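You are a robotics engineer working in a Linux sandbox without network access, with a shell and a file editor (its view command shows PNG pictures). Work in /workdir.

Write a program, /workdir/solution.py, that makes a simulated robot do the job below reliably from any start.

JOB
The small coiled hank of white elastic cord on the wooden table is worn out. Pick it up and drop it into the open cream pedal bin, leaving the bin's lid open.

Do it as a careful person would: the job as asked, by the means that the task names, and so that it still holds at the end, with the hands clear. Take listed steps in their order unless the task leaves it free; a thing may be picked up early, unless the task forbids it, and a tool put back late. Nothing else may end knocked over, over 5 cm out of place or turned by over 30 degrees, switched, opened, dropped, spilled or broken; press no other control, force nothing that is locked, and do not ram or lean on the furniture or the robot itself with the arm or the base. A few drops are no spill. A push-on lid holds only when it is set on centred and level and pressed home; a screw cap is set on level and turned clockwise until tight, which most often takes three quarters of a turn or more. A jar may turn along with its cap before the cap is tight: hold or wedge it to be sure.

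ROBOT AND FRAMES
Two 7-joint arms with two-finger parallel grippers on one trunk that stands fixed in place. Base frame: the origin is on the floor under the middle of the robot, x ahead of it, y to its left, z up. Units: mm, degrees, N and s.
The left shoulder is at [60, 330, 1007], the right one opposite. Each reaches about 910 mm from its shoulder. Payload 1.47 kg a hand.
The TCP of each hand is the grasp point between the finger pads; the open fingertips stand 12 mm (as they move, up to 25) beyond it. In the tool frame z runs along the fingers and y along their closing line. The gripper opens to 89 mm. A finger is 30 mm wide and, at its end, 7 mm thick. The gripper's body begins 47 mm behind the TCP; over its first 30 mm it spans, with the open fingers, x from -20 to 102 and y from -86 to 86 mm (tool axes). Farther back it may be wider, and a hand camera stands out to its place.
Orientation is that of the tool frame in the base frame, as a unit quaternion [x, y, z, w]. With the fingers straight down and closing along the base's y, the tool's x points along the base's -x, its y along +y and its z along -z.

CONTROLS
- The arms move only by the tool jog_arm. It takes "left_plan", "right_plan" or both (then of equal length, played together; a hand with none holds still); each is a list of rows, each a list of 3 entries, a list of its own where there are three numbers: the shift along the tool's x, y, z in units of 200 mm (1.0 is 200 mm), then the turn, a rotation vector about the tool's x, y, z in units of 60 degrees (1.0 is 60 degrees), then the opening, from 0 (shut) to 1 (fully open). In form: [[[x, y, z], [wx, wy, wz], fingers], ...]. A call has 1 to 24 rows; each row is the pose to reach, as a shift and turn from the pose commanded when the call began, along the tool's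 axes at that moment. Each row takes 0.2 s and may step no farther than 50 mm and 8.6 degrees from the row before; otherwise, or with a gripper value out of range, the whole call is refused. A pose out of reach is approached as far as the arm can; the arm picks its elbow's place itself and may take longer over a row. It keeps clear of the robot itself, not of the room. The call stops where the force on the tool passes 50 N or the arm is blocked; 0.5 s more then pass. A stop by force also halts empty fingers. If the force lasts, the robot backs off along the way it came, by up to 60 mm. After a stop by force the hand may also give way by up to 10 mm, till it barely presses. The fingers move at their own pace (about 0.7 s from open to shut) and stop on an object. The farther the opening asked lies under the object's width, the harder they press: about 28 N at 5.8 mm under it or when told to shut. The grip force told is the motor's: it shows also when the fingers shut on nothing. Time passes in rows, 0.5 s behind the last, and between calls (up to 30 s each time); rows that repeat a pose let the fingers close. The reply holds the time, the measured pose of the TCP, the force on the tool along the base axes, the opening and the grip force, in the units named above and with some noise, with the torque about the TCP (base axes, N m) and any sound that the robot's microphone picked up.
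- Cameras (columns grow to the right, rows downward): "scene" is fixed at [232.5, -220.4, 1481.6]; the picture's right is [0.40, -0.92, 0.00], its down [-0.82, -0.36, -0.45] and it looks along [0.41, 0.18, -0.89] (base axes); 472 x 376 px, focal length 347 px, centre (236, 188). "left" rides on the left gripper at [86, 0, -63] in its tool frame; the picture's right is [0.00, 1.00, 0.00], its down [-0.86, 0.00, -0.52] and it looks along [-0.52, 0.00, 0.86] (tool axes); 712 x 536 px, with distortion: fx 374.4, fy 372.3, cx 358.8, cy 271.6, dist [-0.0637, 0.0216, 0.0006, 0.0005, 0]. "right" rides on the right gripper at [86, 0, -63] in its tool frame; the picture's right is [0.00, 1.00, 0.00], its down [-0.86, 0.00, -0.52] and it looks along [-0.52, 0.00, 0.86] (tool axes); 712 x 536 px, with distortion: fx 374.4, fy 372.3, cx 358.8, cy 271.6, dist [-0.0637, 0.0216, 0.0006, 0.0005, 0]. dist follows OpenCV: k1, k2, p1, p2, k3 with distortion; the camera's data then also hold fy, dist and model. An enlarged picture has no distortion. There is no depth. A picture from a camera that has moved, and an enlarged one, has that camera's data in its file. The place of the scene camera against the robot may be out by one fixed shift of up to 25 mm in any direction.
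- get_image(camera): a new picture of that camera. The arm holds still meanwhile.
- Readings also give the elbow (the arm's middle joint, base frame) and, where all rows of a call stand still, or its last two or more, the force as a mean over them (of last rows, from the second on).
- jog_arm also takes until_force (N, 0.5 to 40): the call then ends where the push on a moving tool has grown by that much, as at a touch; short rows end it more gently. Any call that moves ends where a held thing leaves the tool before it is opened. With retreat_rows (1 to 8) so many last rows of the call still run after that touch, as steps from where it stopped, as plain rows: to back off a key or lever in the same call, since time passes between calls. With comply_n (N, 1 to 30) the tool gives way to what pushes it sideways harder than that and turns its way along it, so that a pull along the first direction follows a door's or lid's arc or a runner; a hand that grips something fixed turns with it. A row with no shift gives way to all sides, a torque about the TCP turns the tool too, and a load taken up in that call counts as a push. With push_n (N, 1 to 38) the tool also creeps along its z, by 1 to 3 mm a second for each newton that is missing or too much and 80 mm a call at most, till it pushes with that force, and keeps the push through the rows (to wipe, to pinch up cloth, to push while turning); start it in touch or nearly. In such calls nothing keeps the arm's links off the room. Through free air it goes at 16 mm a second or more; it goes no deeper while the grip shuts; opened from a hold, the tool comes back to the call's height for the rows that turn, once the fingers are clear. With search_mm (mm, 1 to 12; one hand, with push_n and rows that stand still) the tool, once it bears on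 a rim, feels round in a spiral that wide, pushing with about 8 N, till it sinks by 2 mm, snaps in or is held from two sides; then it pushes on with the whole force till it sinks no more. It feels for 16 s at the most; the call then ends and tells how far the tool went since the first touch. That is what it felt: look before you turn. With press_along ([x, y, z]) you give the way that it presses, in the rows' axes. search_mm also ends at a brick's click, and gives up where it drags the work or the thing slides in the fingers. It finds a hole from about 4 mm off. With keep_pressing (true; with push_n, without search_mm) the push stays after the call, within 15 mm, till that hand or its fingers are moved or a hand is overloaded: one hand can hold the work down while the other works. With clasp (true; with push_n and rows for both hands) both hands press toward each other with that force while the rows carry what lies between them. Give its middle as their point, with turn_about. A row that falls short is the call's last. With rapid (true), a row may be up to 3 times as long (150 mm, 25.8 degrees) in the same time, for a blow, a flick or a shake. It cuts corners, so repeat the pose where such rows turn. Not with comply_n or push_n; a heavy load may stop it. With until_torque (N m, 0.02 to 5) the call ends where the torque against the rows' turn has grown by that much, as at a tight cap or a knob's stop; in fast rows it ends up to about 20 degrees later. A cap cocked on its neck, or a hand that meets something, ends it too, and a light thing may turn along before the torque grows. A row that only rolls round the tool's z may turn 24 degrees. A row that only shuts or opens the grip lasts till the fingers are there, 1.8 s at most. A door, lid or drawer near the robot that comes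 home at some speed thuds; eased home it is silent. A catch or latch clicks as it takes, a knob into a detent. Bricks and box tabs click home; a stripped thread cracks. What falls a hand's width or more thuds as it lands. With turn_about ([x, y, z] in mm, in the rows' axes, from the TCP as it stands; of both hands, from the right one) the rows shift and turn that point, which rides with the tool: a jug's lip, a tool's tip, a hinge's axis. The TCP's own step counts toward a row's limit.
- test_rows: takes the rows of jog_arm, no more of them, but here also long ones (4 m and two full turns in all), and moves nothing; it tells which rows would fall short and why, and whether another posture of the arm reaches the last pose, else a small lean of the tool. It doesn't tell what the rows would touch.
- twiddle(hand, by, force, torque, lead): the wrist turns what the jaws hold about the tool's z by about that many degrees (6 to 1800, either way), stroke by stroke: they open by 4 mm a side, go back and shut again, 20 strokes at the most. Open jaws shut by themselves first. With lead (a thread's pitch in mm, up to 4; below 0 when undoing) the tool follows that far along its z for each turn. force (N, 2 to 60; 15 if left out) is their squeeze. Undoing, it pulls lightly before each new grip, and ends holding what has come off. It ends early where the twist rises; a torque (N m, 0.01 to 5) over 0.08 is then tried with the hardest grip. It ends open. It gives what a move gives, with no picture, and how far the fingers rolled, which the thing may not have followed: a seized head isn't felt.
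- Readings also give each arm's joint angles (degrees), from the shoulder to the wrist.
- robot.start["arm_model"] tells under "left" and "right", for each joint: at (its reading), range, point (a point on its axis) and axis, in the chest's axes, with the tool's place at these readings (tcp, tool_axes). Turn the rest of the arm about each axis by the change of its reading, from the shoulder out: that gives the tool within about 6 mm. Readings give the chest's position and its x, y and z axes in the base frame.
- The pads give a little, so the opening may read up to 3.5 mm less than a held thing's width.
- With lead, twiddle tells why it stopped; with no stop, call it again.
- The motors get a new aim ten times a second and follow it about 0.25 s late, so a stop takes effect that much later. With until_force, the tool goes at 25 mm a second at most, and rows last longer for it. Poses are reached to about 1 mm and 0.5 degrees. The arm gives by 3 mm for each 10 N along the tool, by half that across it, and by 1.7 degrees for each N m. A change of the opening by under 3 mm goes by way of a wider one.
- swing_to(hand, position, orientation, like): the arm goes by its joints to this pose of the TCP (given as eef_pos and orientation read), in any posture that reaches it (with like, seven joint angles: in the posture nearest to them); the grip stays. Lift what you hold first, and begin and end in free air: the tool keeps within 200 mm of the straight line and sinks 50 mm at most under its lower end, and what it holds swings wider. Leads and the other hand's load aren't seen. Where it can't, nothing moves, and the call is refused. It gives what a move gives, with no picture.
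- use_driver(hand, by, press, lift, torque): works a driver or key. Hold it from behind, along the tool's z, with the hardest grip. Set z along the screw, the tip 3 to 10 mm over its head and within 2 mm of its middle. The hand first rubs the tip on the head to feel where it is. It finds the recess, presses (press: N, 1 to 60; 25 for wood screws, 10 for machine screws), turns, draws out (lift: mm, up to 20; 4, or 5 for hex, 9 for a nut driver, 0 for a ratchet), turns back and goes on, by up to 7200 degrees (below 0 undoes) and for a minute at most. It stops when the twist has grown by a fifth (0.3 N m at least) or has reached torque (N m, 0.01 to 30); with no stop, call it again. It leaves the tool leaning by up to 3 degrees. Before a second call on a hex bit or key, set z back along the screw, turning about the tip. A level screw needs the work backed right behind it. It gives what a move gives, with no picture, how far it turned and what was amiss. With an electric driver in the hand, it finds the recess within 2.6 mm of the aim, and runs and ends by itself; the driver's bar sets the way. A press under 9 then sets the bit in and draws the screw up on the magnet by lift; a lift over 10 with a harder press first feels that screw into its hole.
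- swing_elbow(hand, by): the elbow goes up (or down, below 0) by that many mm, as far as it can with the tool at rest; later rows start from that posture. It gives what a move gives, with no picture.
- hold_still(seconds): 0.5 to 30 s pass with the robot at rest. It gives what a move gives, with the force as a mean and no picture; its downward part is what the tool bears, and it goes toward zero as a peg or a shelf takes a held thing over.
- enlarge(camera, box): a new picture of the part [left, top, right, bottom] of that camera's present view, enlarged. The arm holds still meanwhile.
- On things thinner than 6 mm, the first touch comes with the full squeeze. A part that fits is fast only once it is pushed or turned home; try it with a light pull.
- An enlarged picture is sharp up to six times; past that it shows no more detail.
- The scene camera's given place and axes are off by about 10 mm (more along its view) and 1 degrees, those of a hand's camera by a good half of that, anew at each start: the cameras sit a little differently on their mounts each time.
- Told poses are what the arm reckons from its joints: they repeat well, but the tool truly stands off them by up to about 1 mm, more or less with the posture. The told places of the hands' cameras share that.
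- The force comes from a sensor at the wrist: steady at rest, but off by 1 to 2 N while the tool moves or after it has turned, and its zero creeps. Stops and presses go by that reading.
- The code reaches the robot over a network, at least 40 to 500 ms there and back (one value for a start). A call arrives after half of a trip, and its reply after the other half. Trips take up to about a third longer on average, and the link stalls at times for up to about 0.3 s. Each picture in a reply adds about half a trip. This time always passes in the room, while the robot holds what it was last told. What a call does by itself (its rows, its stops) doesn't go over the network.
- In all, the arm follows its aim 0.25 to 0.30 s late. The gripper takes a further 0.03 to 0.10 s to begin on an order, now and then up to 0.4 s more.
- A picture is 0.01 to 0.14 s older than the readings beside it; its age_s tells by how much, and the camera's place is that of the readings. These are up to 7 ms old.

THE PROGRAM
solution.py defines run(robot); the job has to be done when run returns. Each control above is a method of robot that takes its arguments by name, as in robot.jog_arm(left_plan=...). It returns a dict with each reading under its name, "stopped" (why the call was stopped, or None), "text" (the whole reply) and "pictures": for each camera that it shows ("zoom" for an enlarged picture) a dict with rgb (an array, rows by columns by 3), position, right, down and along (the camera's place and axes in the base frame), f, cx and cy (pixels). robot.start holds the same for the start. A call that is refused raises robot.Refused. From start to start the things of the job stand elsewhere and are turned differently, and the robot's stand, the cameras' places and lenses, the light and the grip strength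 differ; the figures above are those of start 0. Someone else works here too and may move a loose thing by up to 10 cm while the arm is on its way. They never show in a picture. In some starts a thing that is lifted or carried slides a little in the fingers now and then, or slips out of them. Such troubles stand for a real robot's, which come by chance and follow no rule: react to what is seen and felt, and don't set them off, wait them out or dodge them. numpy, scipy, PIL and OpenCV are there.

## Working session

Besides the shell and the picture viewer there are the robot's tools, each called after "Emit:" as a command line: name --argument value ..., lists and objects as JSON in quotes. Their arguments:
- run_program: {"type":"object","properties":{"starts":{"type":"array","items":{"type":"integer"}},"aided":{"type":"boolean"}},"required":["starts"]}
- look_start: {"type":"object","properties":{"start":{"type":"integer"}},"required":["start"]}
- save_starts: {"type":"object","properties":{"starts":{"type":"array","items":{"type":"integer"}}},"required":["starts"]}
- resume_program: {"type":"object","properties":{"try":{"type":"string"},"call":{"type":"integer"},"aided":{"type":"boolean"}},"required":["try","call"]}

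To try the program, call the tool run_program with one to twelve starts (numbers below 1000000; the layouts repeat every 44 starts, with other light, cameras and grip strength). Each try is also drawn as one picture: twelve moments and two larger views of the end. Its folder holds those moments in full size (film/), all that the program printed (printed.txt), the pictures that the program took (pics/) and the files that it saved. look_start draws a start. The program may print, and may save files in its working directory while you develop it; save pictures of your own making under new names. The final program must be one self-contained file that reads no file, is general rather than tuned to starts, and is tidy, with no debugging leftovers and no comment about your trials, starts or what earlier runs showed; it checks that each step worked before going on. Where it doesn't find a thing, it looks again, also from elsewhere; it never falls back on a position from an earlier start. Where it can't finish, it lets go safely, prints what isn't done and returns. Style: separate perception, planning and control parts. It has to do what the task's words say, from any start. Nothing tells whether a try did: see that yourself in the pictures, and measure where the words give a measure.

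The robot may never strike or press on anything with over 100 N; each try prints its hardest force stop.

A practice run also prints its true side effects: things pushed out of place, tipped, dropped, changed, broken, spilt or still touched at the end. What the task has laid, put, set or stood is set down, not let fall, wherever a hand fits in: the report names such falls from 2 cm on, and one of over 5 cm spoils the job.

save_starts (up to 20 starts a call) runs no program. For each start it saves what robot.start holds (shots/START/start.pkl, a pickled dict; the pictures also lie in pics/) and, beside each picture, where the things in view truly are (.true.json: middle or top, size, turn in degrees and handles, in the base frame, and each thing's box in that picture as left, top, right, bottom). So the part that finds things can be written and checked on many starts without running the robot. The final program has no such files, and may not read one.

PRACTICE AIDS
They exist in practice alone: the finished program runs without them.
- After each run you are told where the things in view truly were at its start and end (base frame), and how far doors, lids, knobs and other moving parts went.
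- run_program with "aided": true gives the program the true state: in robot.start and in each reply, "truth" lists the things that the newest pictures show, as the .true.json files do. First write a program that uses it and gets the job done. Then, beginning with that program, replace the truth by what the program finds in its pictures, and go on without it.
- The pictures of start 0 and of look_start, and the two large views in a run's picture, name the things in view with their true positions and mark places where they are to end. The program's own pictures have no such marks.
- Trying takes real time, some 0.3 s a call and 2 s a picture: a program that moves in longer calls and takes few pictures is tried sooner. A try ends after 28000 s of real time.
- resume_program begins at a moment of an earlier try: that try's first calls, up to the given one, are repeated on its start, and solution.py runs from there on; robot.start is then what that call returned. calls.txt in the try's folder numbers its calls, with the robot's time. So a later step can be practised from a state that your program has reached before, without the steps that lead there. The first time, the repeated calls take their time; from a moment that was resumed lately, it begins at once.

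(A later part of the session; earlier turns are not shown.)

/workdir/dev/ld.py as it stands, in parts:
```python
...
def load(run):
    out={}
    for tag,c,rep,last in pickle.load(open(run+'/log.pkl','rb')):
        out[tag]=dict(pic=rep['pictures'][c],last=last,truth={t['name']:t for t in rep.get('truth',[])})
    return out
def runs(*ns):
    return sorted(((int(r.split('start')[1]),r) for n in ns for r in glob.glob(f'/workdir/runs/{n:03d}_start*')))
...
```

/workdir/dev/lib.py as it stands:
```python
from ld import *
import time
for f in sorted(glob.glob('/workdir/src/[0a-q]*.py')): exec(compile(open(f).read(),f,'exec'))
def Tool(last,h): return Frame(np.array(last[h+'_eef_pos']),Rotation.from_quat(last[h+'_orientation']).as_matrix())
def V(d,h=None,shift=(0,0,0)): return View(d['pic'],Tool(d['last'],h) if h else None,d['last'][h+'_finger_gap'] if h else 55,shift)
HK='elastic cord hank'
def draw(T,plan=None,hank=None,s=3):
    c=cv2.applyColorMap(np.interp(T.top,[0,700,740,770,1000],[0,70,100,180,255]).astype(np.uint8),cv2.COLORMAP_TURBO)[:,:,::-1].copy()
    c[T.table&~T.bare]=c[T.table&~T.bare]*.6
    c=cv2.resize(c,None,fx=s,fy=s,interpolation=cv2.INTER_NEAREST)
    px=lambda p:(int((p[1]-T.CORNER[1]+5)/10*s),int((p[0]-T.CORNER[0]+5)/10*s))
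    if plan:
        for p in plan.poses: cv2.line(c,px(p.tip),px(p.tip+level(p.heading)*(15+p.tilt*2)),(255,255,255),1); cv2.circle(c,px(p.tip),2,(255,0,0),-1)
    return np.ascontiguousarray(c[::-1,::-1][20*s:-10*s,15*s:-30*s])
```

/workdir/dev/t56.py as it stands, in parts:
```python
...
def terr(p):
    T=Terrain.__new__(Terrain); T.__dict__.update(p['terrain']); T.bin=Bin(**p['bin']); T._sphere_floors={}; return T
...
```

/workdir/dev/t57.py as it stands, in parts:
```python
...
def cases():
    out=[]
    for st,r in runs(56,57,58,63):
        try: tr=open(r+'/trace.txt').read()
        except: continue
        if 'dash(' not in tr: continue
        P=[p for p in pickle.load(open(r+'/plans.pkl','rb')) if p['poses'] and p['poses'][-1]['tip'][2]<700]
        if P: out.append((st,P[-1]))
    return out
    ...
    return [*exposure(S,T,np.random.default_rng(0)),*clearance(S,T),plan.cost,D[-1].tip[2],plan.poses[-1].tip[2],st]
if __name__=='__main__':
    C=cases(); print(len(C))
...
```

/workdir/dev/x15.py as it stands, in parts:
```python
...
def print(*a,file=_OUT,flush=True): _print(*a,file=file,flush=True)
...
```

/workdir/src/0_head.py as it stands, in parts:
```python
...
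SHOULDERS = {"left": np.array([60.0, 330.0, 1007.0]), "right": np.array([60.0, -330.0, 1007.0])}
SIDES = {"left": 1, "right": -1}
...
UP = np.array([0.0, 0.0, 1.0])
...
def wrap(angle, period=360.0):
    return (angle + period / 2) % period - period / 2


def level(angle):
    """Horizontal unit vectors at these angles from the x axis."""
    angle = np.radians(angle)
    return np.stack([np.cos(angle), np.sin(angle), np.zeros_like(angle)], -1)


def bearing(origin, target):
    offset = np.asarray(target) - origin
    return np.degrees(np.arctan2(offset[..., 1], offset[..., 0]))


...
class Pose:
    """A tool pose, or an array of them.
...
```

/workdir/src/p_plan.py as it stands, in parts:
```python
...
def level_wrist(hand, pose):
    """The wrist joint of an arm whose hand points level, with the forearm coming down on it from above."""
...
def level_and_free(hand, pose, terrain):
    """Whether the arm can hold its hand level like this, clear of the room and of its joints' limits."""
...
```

```bash
cd /workdir
cd dev; cat > t63.py <<'E'
from t57 import *
def layouts():
    out={}
    for st,r in runs(56,57,58,63,64):
        try: P=pickle.load(open(r+'/plans.pkl','rb'))
        except: continue
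        out[st%44]=(st,P[0])
    return [out[k] for k in sorted(out)]
def beam(T): T.top[(T.cells[...,0]<=140)&(np.abs(T.cells[...,1])<=460)]=740
if __name__=='__main__':
  H=np.arange(-180,180,6.); Z=np.arange(865,480,-25.)
  for st,p in layouts():
    T=terr(p); beam(T); c=T.bin.centre; s=f'{st%44:2d} bin {c[:2].round()} lid {T.bin.lid_side}'
    for h in ('right','left'):
        best={}
        for off in [0*UP,*(45*level(np.arange(0,360,60.)))]:
          for roll in (90,-90):
            tips=(c+off)*(1,1,0)+Z[:,None,None]*UP+20*level(H); P=Pose(tips,H+0*Z[:,None],90.,roll)
            free=np.logical_and.accumulate(level_and_free(h,P,T),0)&level_and_free(h,replace(P,roll=roll*1.5),T)&level_and_free(h,replace(P,roll=roll*1.9),T)
            low=np.where(free,Z[:,None],999).min(0); inward=-SIDES[h]*wrap(H-bearing(SHOULDERS[h],level_wrist(h,P)[0]))>0
            for k,m in (('in',inward),('out',~inward)):
                best[k]=np.minimum(best.get(k,999),np.where(m,low,999))
        s+=f' | {h[0]} '+' '.join(f"{k} {v.min():.0f} ({(v<570).sum()*6}deg {H[v<570].mean() if (v<570).any() else 0:.0f})" for k,v in best.items())
    print(s)
E
python t63.py
```

```text
 0 bin [ 522. -216.] lid 345.0 | r in 490 (84deg 63) out 490 (84deg -33) | l in 490 (36deg -81) out 490 (24deg -21)
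 1 bin [ 338. -432.] lid 120.0 | r in 490 (30deg 36) out 665 (0deg 0) | l in 690 (0deg 0) out 815 (0deg 0)
 2 bin [410. -84.] lid 138.0 | r in 490 (84deg 81) out 690 (0deg 0) | l in 640 (0deg 0) out 690 (0deg 0)
 3 bin [578. -56.] lid 168.0 | r in 490 (66deg 72) out 665 (0deg 0) | l in 665 (0deg 0) out 665 (0deg 0)
 4 bin [ 506. -192.] lid 318.0 | r in 490 (66deg 60) out 490 (84deg -33) | l in 490 (42deg -84) out 490 (36deg -15)
 5 bin [ 374. -232.] lid 357.0 | r in 490 (60deg 69) out 490 (24deg -51) | l in 490 (48deg -99) out 790 (0deg 0)
 6 bin [ 622. -284.] lid 309.0 | r in 490 (54deg 42) out 490 (72deg -39) | l in 640 (0deg 0) out 640 (0deg 0)
 7 bin [ 442. -132.] lid 9.0 | r in 490 (84deg 75) out 490 (66deg -23) | l in 490 (60deg -93) out 490 (24deg -21)
 8 bin [ 682. -156.] lid None | r in 490 (54deg 54) out 490 (54deg -24) | l in 840 (0deg 0) out 590 (0deg 0)
 9 bin [ 566. -212.] lid 114.0 | r in 490 (78deg 60) out 490 (18deg -6) | l in 690 (0deg 0) out 590 (0deg 0)
10 bin [426. -68.] lid 159.0 | r in 490 (84deg 81) out 665 (0deg 0) | l in 490 (66deg -102) out 665 (0deg 0)
11 bin [ 514. -360.] lid 222.0 | r in 640 (0deg 0) out 490 (84deg -51) | l in 640 (0deg 0) out 640 (0deg 0)
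12 bin [ 414. -196.] lid 6.0 | r in 490 (78deg 66) out 490 (36deg -45) | l in 490 (54deg -96) out 565 (6deg -30)
13 bin [ 722. -300.] lid 240.0 | r in 640 (0deg 0) out 490 (48deg -33) | l in 999 (0deg 0) out 999 (0deg 0)
14 bin [ 586. -208.] lid 9.0 | r in 490 (72deg 57) out 490 (78deg -36) | l in 540 (18deg -72) out 540 (24deg -21)
15 bin [ 526. -396.] lid 219.0 | r in 640 (0deg 0) out 490 (54deg -42) | l in 840 (0deg 0) out 715 (0deg 0)
16 bin [ 598. -260.] lid 18.0 | r in 490 (78deg 54) out 490 (72deg -39) | l in 590 (0deg 0) out 590 (0deg 0)
17 bin [ 470. -296.] lid 177.0 | r in 490 (42deg 66) out 490 (30deg -66) | l in 540 (24deg -81) out 665 (0deg 0)
18 bin [402.  88.] lid 102.0 | r in 490 (72deg 99) out 715 (0deg 0) | l in 615 (0deg 0) out 515 (12deg 45)
19 bin [ 558. -128.] lid 204.0 | r in 515 (36deg 93) out 515 (42deg -42) | l in 490 (42deg -78) out 590 (0deg 0)
20 bin [ 502. -140.] lid 204.0 | r in 490 (42deg 90) out 490 (42deg -48) | l in 490 (48deg -81) out 565 (6deg -30)
21 bin [ 438. -156.] lid 339.0 | r in 490 (78deg 66) out 490 (54deg -36) | l in 490 (42deg -84) out 490 (18deg -24)
22 bin [ 514. -252.] lid 189.0 | r in 490 (42deg 78) out 490 (42deg -60) | l in 515 (24deg -81) out 615 (0deg 0)
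23 bin [ 630. -332.] lid 282.0 | r in 490 (42deg 30) out 490 (12deg -21) | l in 840 (0deg 0) out 790 (0deg 0)
24 bin [ 482. -328.] lid 33.0 | r in 490 (78deg 48) out 490 (72deg -45) | l in 565 (6deg -78) out 565 (6deg -36)
25 bin [450.  88.] lid None | r in 490 (66deg 90) out 490 (36deg 15) | l in 490 (84deg -81) out 490 (72deg 21)
26 bin [ 562. -300.] lid 6.0 | r in 490 (78deg 54) out 490 (72deg -39) | l in 790 (0deg 0) out 590 (0deg 0)
27 bin [ 546. -108.] lid 108.0 | r in 490 (78deg 72) out 490 (42deg -6) | l in 690 (0deg 0) out 515 (48deg -3)
28 bin [382.  68.] lid 150.0 | r in 490 (84deg 99) out 790 (0deg 0) | l in 490 (42deg -102) out 715 (0deg 0)
29 bin [ 418. -220.] lid 84.0 | r in 490 (72deg 63) out 540 (12deg -30) | l in 665 (0deg 0) out 590 (0deg 0)
```

```bash
cd /workdir && ls && wc -l src/*.py && cat build.sh && cat src/0_head.py && cat src/p_plan.py
```

```text
build.sh
dev
kin.py
mont.py
pics
runs
shots
solution.py
src
start0
summ.py
view
  122 src/0_head.py
   80 src/a_view.py
   25 src/b_stereo.py
   94 src/c_hank.py
   76 src/d_bin.py
  110 src/e_terrain.py
  367 src/p_plan.py
  164 src/r_arm.py
  244 src/s_job.py
 1282 total
#!/bin/sh
cd /workdir
cat src/*.py > solution.py
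[ "$1" = dbg ] && cat dev/dbg.py >> solution.py
[ -n "$2" ] && cat "$2" >> solution.py
python -m py_compile solution.py && rm -rf __pycache__ && wc -l solution.py
"""Pick up the hank of elastic cord and drop it into the open pedal bin.

Perception finds the hank, the bin and the relief of the room in the pictures. Planning chooses the
hand, the grasp and the way to the bin. Control moves the arms and checks every step.
Lengths are in mm and angles in degrees, in the robot's base frame unless said otherwise.
"""
from dataclasses import dataclass, replace
from itertools import product

import cv2
import numpy as np
from scipy import ndimage
from scipy.spatial import cKDTree
from scipy.spatial.transform import Rotation

# The hank lying flat, about its middle: a loop and a cut tail, tied by a pink band.
HANK_OUTLINE = np.array([
    (-14.6, -6.1), (-2.5, -11.9), (-2.9, -6.7), (-2.2, 0.5), (2.5, -2.9), (7.9, -4.6), (10.6, -3.7), (14.6, 4.6),
    (13.0, 8.0), (8.9, 10.6), (4.0, 11.9), (-0.8, 10.9), (-2.8, 7.7), (-5.3, 6.2), (-5.3, 3.5), (-9.8, 1.1)])
HANK_BAND = np.array([-2.5, 3.8])
HANK_THICKNESS = 7.0
TAIL_NORMAL = 62.0  # closing along this direction lays one pad flat on the cut tail

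BIN_RADIUS = 125.0
BIN_HEIGHT = 345.0
BIN_BOTTOM = 25.0
LID_OFFSET = 148.0  # from the bin's axis to the middle of the upright lid
LID_LEVEL = 474.0
USUAL_TABLE_HEIGHT = 750.0  # only aims the first look

SHOULDERS = {"left": np.array([60.0, 330.0, 1007.0]), "right": np.array([60.0, -330.0, 1007.0])}
SIDES = {"left": 1, "right": -1}
FULL_GAP = 88.9
OPEN_GAP = 55.0
FINGER_WIDTH = 30.0
TIP_OPEN = 22.3  # fingertips beyond the TCP at OPEN_GAP
TIP_SHUT = 25.4  # and when shut on the hank
UP = np.array([0.0, 0.0, 1.0])


# ------------------------------------------------------------------------------------------------ geometry

def wrap(angle, period=360.0):
    return (angle + period / 2) % period - period / 2


def level(angle):
    """Horizontal unit vectors at these angles from the x axis."""
    angle = np.radians(angle)
    return np.stack([np.cos(angle), np.sin(angle), np.zeros_like(angle)], -1)


def bearing(origin, target):
    offset = np.asarray(target) - origin
    return np.degrees(np.arctan2(offset[..., 1], offset[..., 0]))


def span(a, b):
    """Horizontal distance."""
    return np.linalg.norm(np.asarray(a)[..., :2] - np.asarray(b)[..., :2], axis=-1)


def at_height(point, z):
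    return np.array([point[0], point[1], z], float)


def tip_beyond(gap):
    """How far the fingertips stand beyond the TCP at this gap."""
    return np.interp(gap, (25, OPEN_GAP, 71, FULL_GAP), (TIP_SHUT, TIP_OPEN, 18.5, 12.3))


def level_grid(centre, half, step):
    """A square of points on the level of `centre`, with x along the columns and y along the rows."""
    offsets = np.arange(-round(half / step), round(half / step) + 1) * step
    x, y = np.meshgrid(centre[0] + offsets, centre[1] + offsets)
    return np.stack([x, y, np.full(x.shape, float(centre[2]))], -1)


@dataclass
class Frame:
    """An origin and its axes, as columns; that of a tool has the TCP as its origin."""
    origin: np.ndarray
    axes: np.ndarray

    @property
    def inverse(self):
        return Frame(-self.origin @ self.axes, self.axes.T)

    def carry(self, points):
        return self.origin + np.asarray(points, float) @ self.axes.T

    def then(self, inner):
        return Frame(self.carry(inner.origin), self.axes @ inner.axes)


@dataclass
class Pose:
    """A tool pose, or an array of them.

    The fingers end at `tip` when shut and lean from straight down by `tilt` toward `heading`. Without a `roll` about
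    their own direction they close along a level line and the camera is on the side of the heading.
    """
    tip: np.ndarray
    heading: float
    tilt: float
    roll: float = 0.0

    @property
    def axes(self):
        ahead, tilt, roll = level(self.heading), np.radians(self.tilt)[..., None], np.radians(self.roll)
        x, z = ahead * np.cos(tilt) + UP * np.sin(tilt), ahead * np.sin(tilt) - UP * np.cos(tilt)
        x = x * np.cos(roll) + np.cross(z, x) * np.sin(roll)
        return np.stack([x, np.cross(z, x), z], -1)

    @property
    def frame(self):
        return Frame(self.tip - TIP_SHUT * self.axes[..., 2], self.axes)

    def raised(self, by):
        return replace(self, tip=self.tip + by * UP)


# ------------------------------------------------------------------------------------------------ planning

WRIST_BEHIND_TIP = 272.0
WRIST_OFFSET = 76.0  # of the wrist joint from the tool's axis
WRIST_REACH = (230.0, 647.0)  # from the shoulder
UPPER_ARM, FOREARM = 297.7, 351.2
FOREARM_CRANK = 12.75  # its last part runs this much steeper than the line from the elbow
MOST_TWIST = 125.0  # of the heading against the arm's own direction

# Spheres round the hand, with a margin: middle from the fingertips along the tool's axes, and radius.
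FINGER_SPHERE = ((0, 0, -25), 35)
HAND_SPHERES = [((0, 30, -75), 40), ((0, -30, -75), 40), ((86, 0, -91), 55), ((50, 0, -125), 55),
                ((0, 0, -135), 65), ((0, 0, -205), 85), ((0, 0, -WRIST_BEHIND_TIP), 85)]
# Round wrist and forearm: middle from the wrist joint toward the shoulder and outward, and radius.
WRIST_SPHERES = [(0, 0, 90), (0, 55, 80), (80, 55, 75), (80, 0, 85), (160, 25, 90), (240, 0, 90)]

HEADINGS, TILTS = np.meshgrid(np.arange(-204, 205, 6.0), np.arange(-30, 56, 5.0), indexing="ij")
TURN_COSTS = 0.004 * np.hypot(*(np.indices((3, 3)) - 1))
# How poorly the hank sits between the pads, by the angle of their closing line from the tail's normal.
SEAT_COSTS = np.array([(-90, 3.4), (-75, 4.2), (-60, 4.2), (-44, 2.6), (-28, 1.0), (-12, 0.15), (0, 0.0), (12, 0.3),
                       (30, 1.3), (45, 2.6), (58, 2.1), (76, 2.1), (90, 3.4)])
# How far behind the hank's outermost points the lowest corner of the pads is set, by their tilt.
CORNER_LEADS = np.array([(0, 12.0), (5, 7.0), (15, 3.5), (30, 1.5), (55, -1.0)])
NEVER = 1e6
STRIDE = 44.0
DASH_ROW = 142.0  # the tip's step in a rapid row
LAG = np.array([0.13, 0.22, 0.20, 0.16, 0.11, 0.08, 0.05, 0.03, 0.02])  # share of each past aim, three to a row
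SEAT_HEIGHT = 70.0  # of the pad that the hank is laid on, above the table
SEAT_DEPTH = 18.0  # of the hank's middle behind the end of that pad
GIVING_TILT = -30.0  # leans the giving hand away from the other one's upper finger
GROUND_CLEARANCE = 1.5  # of the fingertips before they feel for the ground
CARRY_HEIGHT = 45.0  # and while they carry
LOWEST_RELEASE = BIN_HEIGHT + 35
ABOVE_LID = LID_LEVEL + BIN_RADIUS
RELAY_COST = 0.3  # small, for only a good hold should leave the table
LOOK_HEIGHT = 1075.0  # of the fingertips, above all that stands in the room

WORK_MIDDLE, WORK_RADIUS = np.array([650.0, 0.0, 0.0]), 800.0
SEARCH_PLACES = [np.array([x, y, 0.0]) for y in (150, -250, 550) for x in (750, 450)]


@dataclass
class Plan:
    """Poses from above the hank to where it is let go: over the bin or, for a relay, above a spot on the table."""
    hand: str
    poses: list
    cost: float
    next_hand: str = None  # the hand that takes over after a relay
    legs: tuple = None  # to the bin: the poses to the last halt, the rapid rows across the floor, the poses down


def unit(vectors):
    return vectors / np.linalg.norm(vectors, axis=-1, keepdims=True)


def wrist_joint(hand, pose):
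    """Its place, and the direction along its axis in which the forearm bulges."""
    along = pose.axes[..., 2]
    behind = pose.tip - WRIST_BEHIND_TIP * along
    axis = unit(np.cross(along, SHOULDERS[hand] - behind))
    return behind + WRIST_OFFSET * np.cross(axis, along), SIDES[hand] * axis


def stretch(hand, pose):
    return np.linalg.norm(wrist_joint(hand, pose)[0] - SHOULDERS[hand], axis=-1)


def in_reach(hand, pose, spare=0.0):
    length, twist = stretch(hand, pose), np.abs(pose.heading - bearing(SHOULDERS[hand], pose.tip))
    return (length > WRIST_REACH[0]) & (length < WRIST_REACH[1] - spare) & (twist < MOST_TWIST)


def in_the_clear(hand, pose, terrain, touching=False):
    """Whether hand and forearm stay off the room; `touching` leaves the fingers out."""
    axes, (wrist, outward) = pose.axes, wrist_joint(hand, pose)
    inward = unit(SHOULDERS[hand] - wrist)
    spheres = [(pose.tip + axes @ middle, radius) for middle, radius in HAND_SPHERES + [FINGER_SPHERE] * (not touching)]
    spheres += [(wrist + back * inward + aside * outward, radius) for back, aside, radius in WRIST_SPHERES]
    return np.all([terrain.clears(centres, radius) for centres, radius in spheres], axis=0)


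def forearm_axis(hand, wrist):
    """The direction in which the forearm runs to the wrist joint when the elbow is up."""
    offset = wrist - SHOULDERS[hand]
    length = np.linalg.norm(offset, axis=-1, keepdims=True)
    bend = np.arccos(((FOREARM ** 2 + length ** 2 - UPPER_ARM ** 2) / (2 * FOREARM * length)).clip(-1, 1))
    pitch = np.arcsin(offset[..., 2:] / length) - bend - np.radians(FOREARM_CRANK)
    return level(bearing(SHOULDERS[hand], wrist)) * np.cos(pitch) + UP * np.sin(pitch)


def level_wrist(hand, pose):
    """The wrist joint of an arm whose hand points level, with the forearm coming down on it from above."""
    along = pose.axes[..., 2]
    behind = pose.tip - WRIST_BEHIND_TIP * along
    wrist = behind + WRIST_OFFSET * UP
    for _ in range(3):
        wrist = behind + WRIST_OFFSET * np.cross(unit(np.cross(forearm_axis(hand, wrist), along)), along)
    return wrist


def level_and_free(hand, pose, terrain):
    """Whether the arm can hold its hand level like this, clear of the room and of its joints' limits."""
    wrist, shoulder = level_wrist(hand, pose), SHOULDERS[hand]
    length, aside = np.linalg.norm(wrist - shoulder, axis=-1), np.abs(wrap(pose.heading - bearing(shoulder, wrist)))
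    spheres = [(pose.tip + pose.axes @ middle, radius) for middle, radius in [FINGER_SPHERE, *HAND_SPHERES]]
    spheres += [(wrist - back * forearm_axis(hand, wrist), 100) for back in (0, 80, 160, 240)]
    clear = np.all([terrain.clears(centres, radius) for centres, radius in spheres], axis=0)
    return clear & (span(wrist, shoulder) > 160) & (length < WRIST_REACH[1] - 20) & (aside > 25) & (aside < 115)


def tray_pose(seat, heading, roll):
    """The level pose in which the lower pad of the wide open hand lies under this point."""
    return Pose(seat + (TIP_SHUT - tip_beyond(FULL_GAP) + SEAT_DEPTH) * level(heading) + FULL_GAP / 2 * UP,
                heading, 90.0, roll)


def strides(*corners):
    """Points along straight legs between the corners, at most one stride apart."""
    points = [corners[0]]
    for a, b in zip(corners, corners[1:]):
        points += list(np.linspace(a, b, int(np.ceil(np.linalg.norm(b - a) / STRIDE - 1e-6)) + 1)[1:])
    return points


def paced(poses, stride):
    """The poses after the first, filled in so that no step is longer than the stride or turns too far."""
    steps = []
    for a, b in zip(poses, poses[1:]):
        angles = np.array([(pose.heading, pose.tilt, pose.roll) for pose in (a, b)])
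        length, turn = np.linalg.norm(b.frame.origin - a.frame.origin), np.linalg.norm(angles[1] - angles[0])
        for share in np.linspace(0, 1, int(max(length / stride, turn / 7.9)) + 2)[1:]:
            steps.append(Pose(a.tip + share * (b.tip - a.tip), *(angles[0] + share * (angles[1] - angles[0]))))
    return steps


def cost_off(heading, tilt):
    """A cost for every orientation that grows with its difference from the given one."""
    return np.hypot(HEADINGS - heading, TILTS - tilt)


class Course:
    """The cheapest way to turn the tool while its tip passes through given points, in reach and in the clear.

    `end_costs[i]` is the cost of ending at point i in each orientation, `wait_costs[i]` that of turning there.
    """

    def __init__(self, hand, tips, terrain, end_costs, wait_costs):
        self.tips, self.end_costs, self.wait_costs = tips, end_costs, wait_costs
        self.costs = [np.full(HEADINGS.shape, NEVER)] * (len(tips) + 1)
        for i in reversed(range(len(tips))):
            poses = Pose(tips[i], HEADINGS, TILTS)
            barred = NEVER * ~(in_reach(hand, poses) & in_the_clear(hand, poses, terrain))
            cost, last = np.maximum(np.minimum(end_costs[i], self._after_turn(self.costs[i + 1])), barred), None
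            while not np.array_equal(cost, last):
                cost, last = np.maximum(np.minimum(cost, self._after_turn(cost) + wait_costs[i]), barred), cost
            self.costs[i] = cost

    @staticmethod
    def _after_turn(cost):
        return ndimage.grey_erosion(cost, structure=-TURN_COSTS, mode="constant", cval=NEVER)

    def best(self, start_costs):
        """The poses and the cost of the cheapest course, or (None, NEVER)."""
        totals = start_costs + self.costs[0]
        if totals.min() >= NEVER:
            return None, NEVER
        i, (row, column), poses = 0, np.unravel_index(totals.argmin(), totals.shape), []
        while True:
            poses.append(Pose(self.tips[i], HEADINGS[row, column], TILTS[row, column]))
            if np.broadcast_to(self.end_costs[i], totals.shape)[row, column] <= self.costs[i][row, column]:
                return poses, float(totals.min())
            options = np.array([np.pad(cost, 1, constant_values=NEVER)[row:row + 3, column:column + 3] + TURN_COSTS
                                for cost in (self.costs[i] + self.wait_costs[i], self.costs[i + 1])])
            advance, down, right = np.unravel_index(options.argmin(), options.shape)
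            i, row, column = i + advance, row + down - 1, column + right - 1


def plan_travel(hand, start, goal, terrain):
    """Poses that take the hand from one pose to another, going up and down at the lower end as steeply as it can."""
    low, high = sorted((start.tip, goal.tip), key=lambda tip: tip[2])
    for share in (0.7, 0.35, 0.0):
        tips = strides(start.tip, low + share * (high[2] - low[2]) * UP, goal.tip)
        end_costs = [NEVER] * (len(tips) - 1) + [cost_off(goal.heading, goal.tilt)]
        course = Course(hand, tips, terrain, end_costs, [0.02] * len(tips))
        poses, cost = course.best(cost_off(start.heading, start.tilt))
        if cost < 25:
            return poses[1:-1] + [goal]
    return None


def way_back(poses, here):
    """The poses that were passed on the way here, last first."""
    marks = np.array([pose.frame.carry((100, 0, 0)) for pose in [here, *poses]])  # off the axis, so that turns count
    nearest = np.linalg.norm(marks[1:] - marks[0], axis=1).argmin()
    return poses[nearest::-1]


def nearest_hand(place):
    return min(SHOULDERS, key=lambda hand: span(SHOULDERS[hand], place))


def parking_pose(hand):
    return Pose(np.array([330.0, 600.0 * SIDES[hand], LOOK_HEIGHT]), 45.0 * SIDES[hand], 0.0)


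def overhead_pose(hand, target):
    """A pose from which the hand camera looks straight down, as nearly above the target as the arm reaches."""
    heading = bearing(SHOULDERS[hand], target)
    distances = np.arange(max(span(SHOULDERS[hand], target) - 50, 340), 250, -10)
    tips = (at_height(SHOULDERS[hand] + distance * level(heading), LOOK_HEIGHT) for distance in distances)
    return next(pose for pose in (Pose(tip, heading, 30.0) for tip in tips) if in_reach(hand, pose, spare=44))


def stereo_poses(hand, target):
    pose = overhead_pose(hand, target)
    return [replace(pose, tip=pose.tip + aside * level(pose.heading + 90)) for aside in (30, -30)]


def plan_rise(hand, start, terrain):
    """Poses up to the look height: round what is known to stand there, else straight up and within reach."""
    way = terrain and plan_travel(hand, start, overhead_pose(hand, start.tip), terrain)
    shoulder = SHOULDERS[hand]
    top = shoulder + min(span(shoulder, start.tip), 480) * level(bearing(shoulder, start.tip))
    return way or [replace(start, tip=at_height(top, LOOK_HEIGHT))]


def grasp_pose(hank, heading, tilt):
    """The pose just clear of the ground in which the lowest parts of the pads face the hank's outermost points."""
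    ahead, across = level(heading), level(heading + 90)
    outline = hank.outline - hank.centre
    along, depth = ahead @ outline.T, across @ outline.T
    middle = (depth.max(-1) + depth.min(-1)) / 2
    weights = [np.exp(side * depth / 0.7) for side in (1, -1)]
    contact = sum((weight * along).sum(-1) / weight.sum(-1) for weight in weights) / 2
    corner = contact - np.interp(tilt, *CORNER_LEADS.T)
    pose = Pose(at_height(hank.centre, hank.ground + GROUND_CLEARANCE), heading, tilt)
    offset = middle[..., None] * across + corner[..., None] * ahead + FINGER_WIDTH / 2 * pose.axes[..., 0]
    return replace(pose, tip=pose.tip + offset)


def footing_cost(poses, hank, terrain):
    """How badly the ends of the open fingers would stand on something beside the hank, or off the table."""
    ends = np.array([poses.tip + poses.axes @ (x, y, 0) for x in np.linspace(-18, 18, 7) for y in (-38, -26, 26, 38)])
    steps = np.interp(hank.relief(ends), (4.5, 8, 100), (0, 13, 105))  # low relief is noise; steps get a margin
    overlap = (steps - (ends[..., 2] - hank.ground).clip(min=0)).max(0)
    return 0.4 * overlap.clip(0, 15) + 0.3 * (terrain.top[terrain.index(ends)] < hank.ground - 20).mean(0)


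def grasp_costs(hand, hank, terrain, missed=()):
    """For each orientation: how poorly the pads would hold the hank, NEVER where the hand can't get there."""
    poses = grasp_pose(hank, HEADINGS, TILTS)
    off_tail = wrap(hank.side * (HEADINGS + 90 - hank.yaw) - TAIL_NORMAL, 180)
    costs = np.interp(off_tail, *SEAT_COSTS.T) + footing_cost(poses, hank, terrain)
    costs += 0.7 * (TILTS / 30) ** 2 + np.abs(HEADINGS - bearing(SHOULDERS[hand], hank.centre)) / 500
    for miss in missed:
        costs += (np.abs(wrap(HEADINGS - miss.heading, 180)) < 9) + 0.3 * (np.abs(TILTS - miss.tilt) < 8)
    costs += np.interp(stretch(hand, poses) - WRIST_REACH[1], (-10, 0), (0, 0.5))
    possible = (TILTS >= 0) & in_reach(hand, poses) & in_the_clear(hand, poses, terrain, touching=True)
    return np.where(possible, costs, NEVER)


def plan_nudge(hand, hank, terrain):
    """The poses behind and beyond the hank between which the fingers push it toward open table, or None."""
    directions = np.arange(0, 360, 15.0)
    room = terrain.depth_in(terrain.bare)[terrain.index(hank.centre + 60 * level(directions))]
    direction, middle = directions[room.argmax()], grasp_pose(hank, HEADINGS, TILTS)
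    ends = [replace(middle, tip=middle.tip + by * level(direction)) for by in (-28, 22)]
    possible = np.all([in_reach(hand, end) & in_the_clear(hand, end, terrain, touching=True) for end in ends], axis=0)
    if room.max() < 25 or not possible.any():
        return None
    costs = np.abs(TILTS) + np.abs(wrap(HEADINGS + 90 - direction, 180)) / 3
    best = np.unravel_index(np.where(possible, costs, NEVER).argmin(), costs.shape)
    return [Pose(end.tip[best], HEADINGS[best], TILTS[best]) for end in ends]


def safest_turning_point(start, goal, terrain, last_leg_cost):
    """The point well on the table to carry the hank through so that a slip on the way does the least harm."""
    risk = terrain.slip_risk()
    options = np.vstack([terrain.cells[terrain.depth_in(terrain.table) >= terrain.BRINK], start])
    shares = np.linspace(0, 1, 30)[:, None, None]
    totals = sum(risk[terrain.index(end + shares * (options - end))].mean(0) * span(options, end)
                 for end in (start, goal))
    totals += 2 * STRIDE * risk[terrain.index(options)] + last_leg_cost * span(options, goal)
    return at_height(options[totals.argmin()], start[2])


def routes_to_bin(start, terrain):
    """Ways to the bin: last halt, end of the level run, arrival above the mouth, and a cost. Low arrivals are best."""
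    centre, off_table = terrain.bin.centre, terrain.depth_in(~terrain.table)
    halts = [(safest_turning_point(start, centre, terrain, 0.6), 0.0)] * bool(terrain.table[terrain.index(start)])
    drops = [centre, *(centre + 45 * level(np.arange(0, 360, 60.0)))]
    for (halt, halt_cost), drop, overrun, share in product(halts + [(start, 0.5)], drops, (45, 90), (0.0, 0.4, 1.0)):
        run = np.linspace(halt, at_height(drop, start[2]), 80)
        knee = run[np.count_nonzero(off_table[terrain.index(run[1:])] < overrun)]
        arrival = at_height(drop, ABOVE_LID + share * (start[2] - ABOVE_LID))
        yield (halt, knee, arrival), halt_cost + span(drop, centre) / 150 + overrun / 900 + 0.4 * share


def rapid_rows(corners):
    """Aims a rapid row apart along the legs between the corners, and the points, three to a row, that the tip passes.

    The tool follows its aim late and so cuts the corners.
    """
    def between(points, marks, places):
        return np.transpose([np.interp(places, marks, values) for values in np.transpose(points)])

    marks = np.cumsum([0, *np.linalg.norm(np.diff(corners, axis=0), axis=1)])
    aims = between(corners, marks, np.arange(0, marks[-1] + 2 * DASH_ROW, DASH_ROW))
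    thirds = between(aims, 3 * np.arange(len(aims)), np.arange(3 * len(aims) - 2))
    return aims[1:], ndimage.convolve1d(thirds, LAG, axis=0, mode="nearest", origin=-1)[1:-1]


def plan_drop(hand, start, start_costs, terrain):
    """The best way from `start` to a low release over the bin's mouth."""
    risk, best = terrain.slip_risk(), None
    for corners, route_cost in sorted(routes_to_bin(start, terrain), key=lambda route: route[1]):
        if best and best.cost < route_cost + start_costs.min():
            break
        aims, passed = rapid_rows(corners)
        approach, descent = strides(start, corners[0]), strides(corners[-1], at_height(corners[-1], LOWEST_RELEASE))
        fall_costs = np.interp([tip[2] for tip in descent], (LOWEST_RELEASE, 500, 600, 800), (0, 0.6, 2.5, 8))
        end_costs = [NEVER] * (len(approach) + len(passed)) + [cost + TILTS / 400 for cost in fall_costs]
        wait_costs = [0.01 + 0.2 * risk[terrain.index(tip)] for tip in approach]
        wait_costs += [NEVER] * len(passed) + [0.05] * len(descent)
        poses, cost = Course(hand, [*approach, *passed, *descent], terrain, end_costs, wait_costs).best(start_costs)
        if poses and not (best and best.cost < cost + route_cost):
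            halt = np.flatnonzero([np.array_equal(pose.tip, approach[-1]) for pose in poses])[-1]
            rows = [replace(pose, tip=aim) for aim, pose in zip(aims, poses[halt + 3::3])]
            best = Plan(hand, poses, cost + route_cost, legs=(poses[1:halt + 1], rows, poses[halt + 3 * len(rows):]))
    return best


def plan_relay(hank, start, grasps, terrain):
    """The best way to lay the hank on bare table, where a hand that gets low at the bin can take it well."""
    hand = min(grasps, key=lambda name: grasps[name].min())
    room, margin = terrain.depth_in(terrain.bare), terrain.depth_in(terrain.table)
    spots, cramped = terrain.cells[room > 50], ((90 - room).clip(0) + 3 * (terrain.BRINK - margin).clip(0))[room > 50]
    if grasps[hand].min() >= NEVER or not len(spots):
        return None
    first = np.unravel_index(grasps[hand].argmin(), HEADINGS.shape)
    start_costs = np.where(grasps[hand] == grasps[hand][first], 0, NEVER)
    plans = []
    for taker, shoulder in SHOULDERS.items():
        spot = spots[(span(spots, shoulder).clip(min=600) + 0.3 * span(spots, terrain.bin.centre) + cramped).argmin()]
        facing = bearing(shoulder, spot)
        moved = Hank(at_height(spot, hank.centre[2]), facing + 90 - hank.side * TAIL_NORMAL, hank.side)
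        above = at_height(spot, start[2])
        onward = plan_drop(taker, above, grasp_costs(taker, moved, terrain), terrain)
        askew = np.abs(wrap(hank.yaw + HEADINGS - HEADINGS[first] - moved.yaw, 180))
        tips = strides(start, safest_turning_point(start, above, terrain, 0.01), above)
        end_costs = [NEVER] * (len(tips) - 1) + [askew / 60 + np.abs(TILTS - TILTS[first]) / 10]
        poses, cost = Course(hand, tips, terrain, end_costs, [0.01] * len(tips)).best(start_costs)
        if onward and poses:
            plans.append(Plan(hand, poses, RELAY_COST + cost + onward.cost, taker))
    return min(plans, key=lambda plan: plan.cost, default=None)


def plan_job(hank, terrain, ready_hand, missed, may_relay):
    """The best plan for the hank as it lies, or None; the hand that is already there is preferred."""
    start = at_height(hank.centre, hank.ground + CARRY_HEIGHT)
    grasps = {hand: grasp_costs(hand, hank, terrain, missed) + 0.15 * (hand != ready_hand) for hand in SHOULDERS}
    plans = [plan_drop(hand, start, costs, terrain) for hand, costs in grasps.items() if costs.min() < NEVER]
    if may_relay and all(plan is None or plan.cost > RELAY_COST for plan in plans):
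        plans.append(plan_relay(hank, start, grasps, terrain))
    return min((plan for plan in plans if plan), key=lambda plan: plan.cost, default=None)
```

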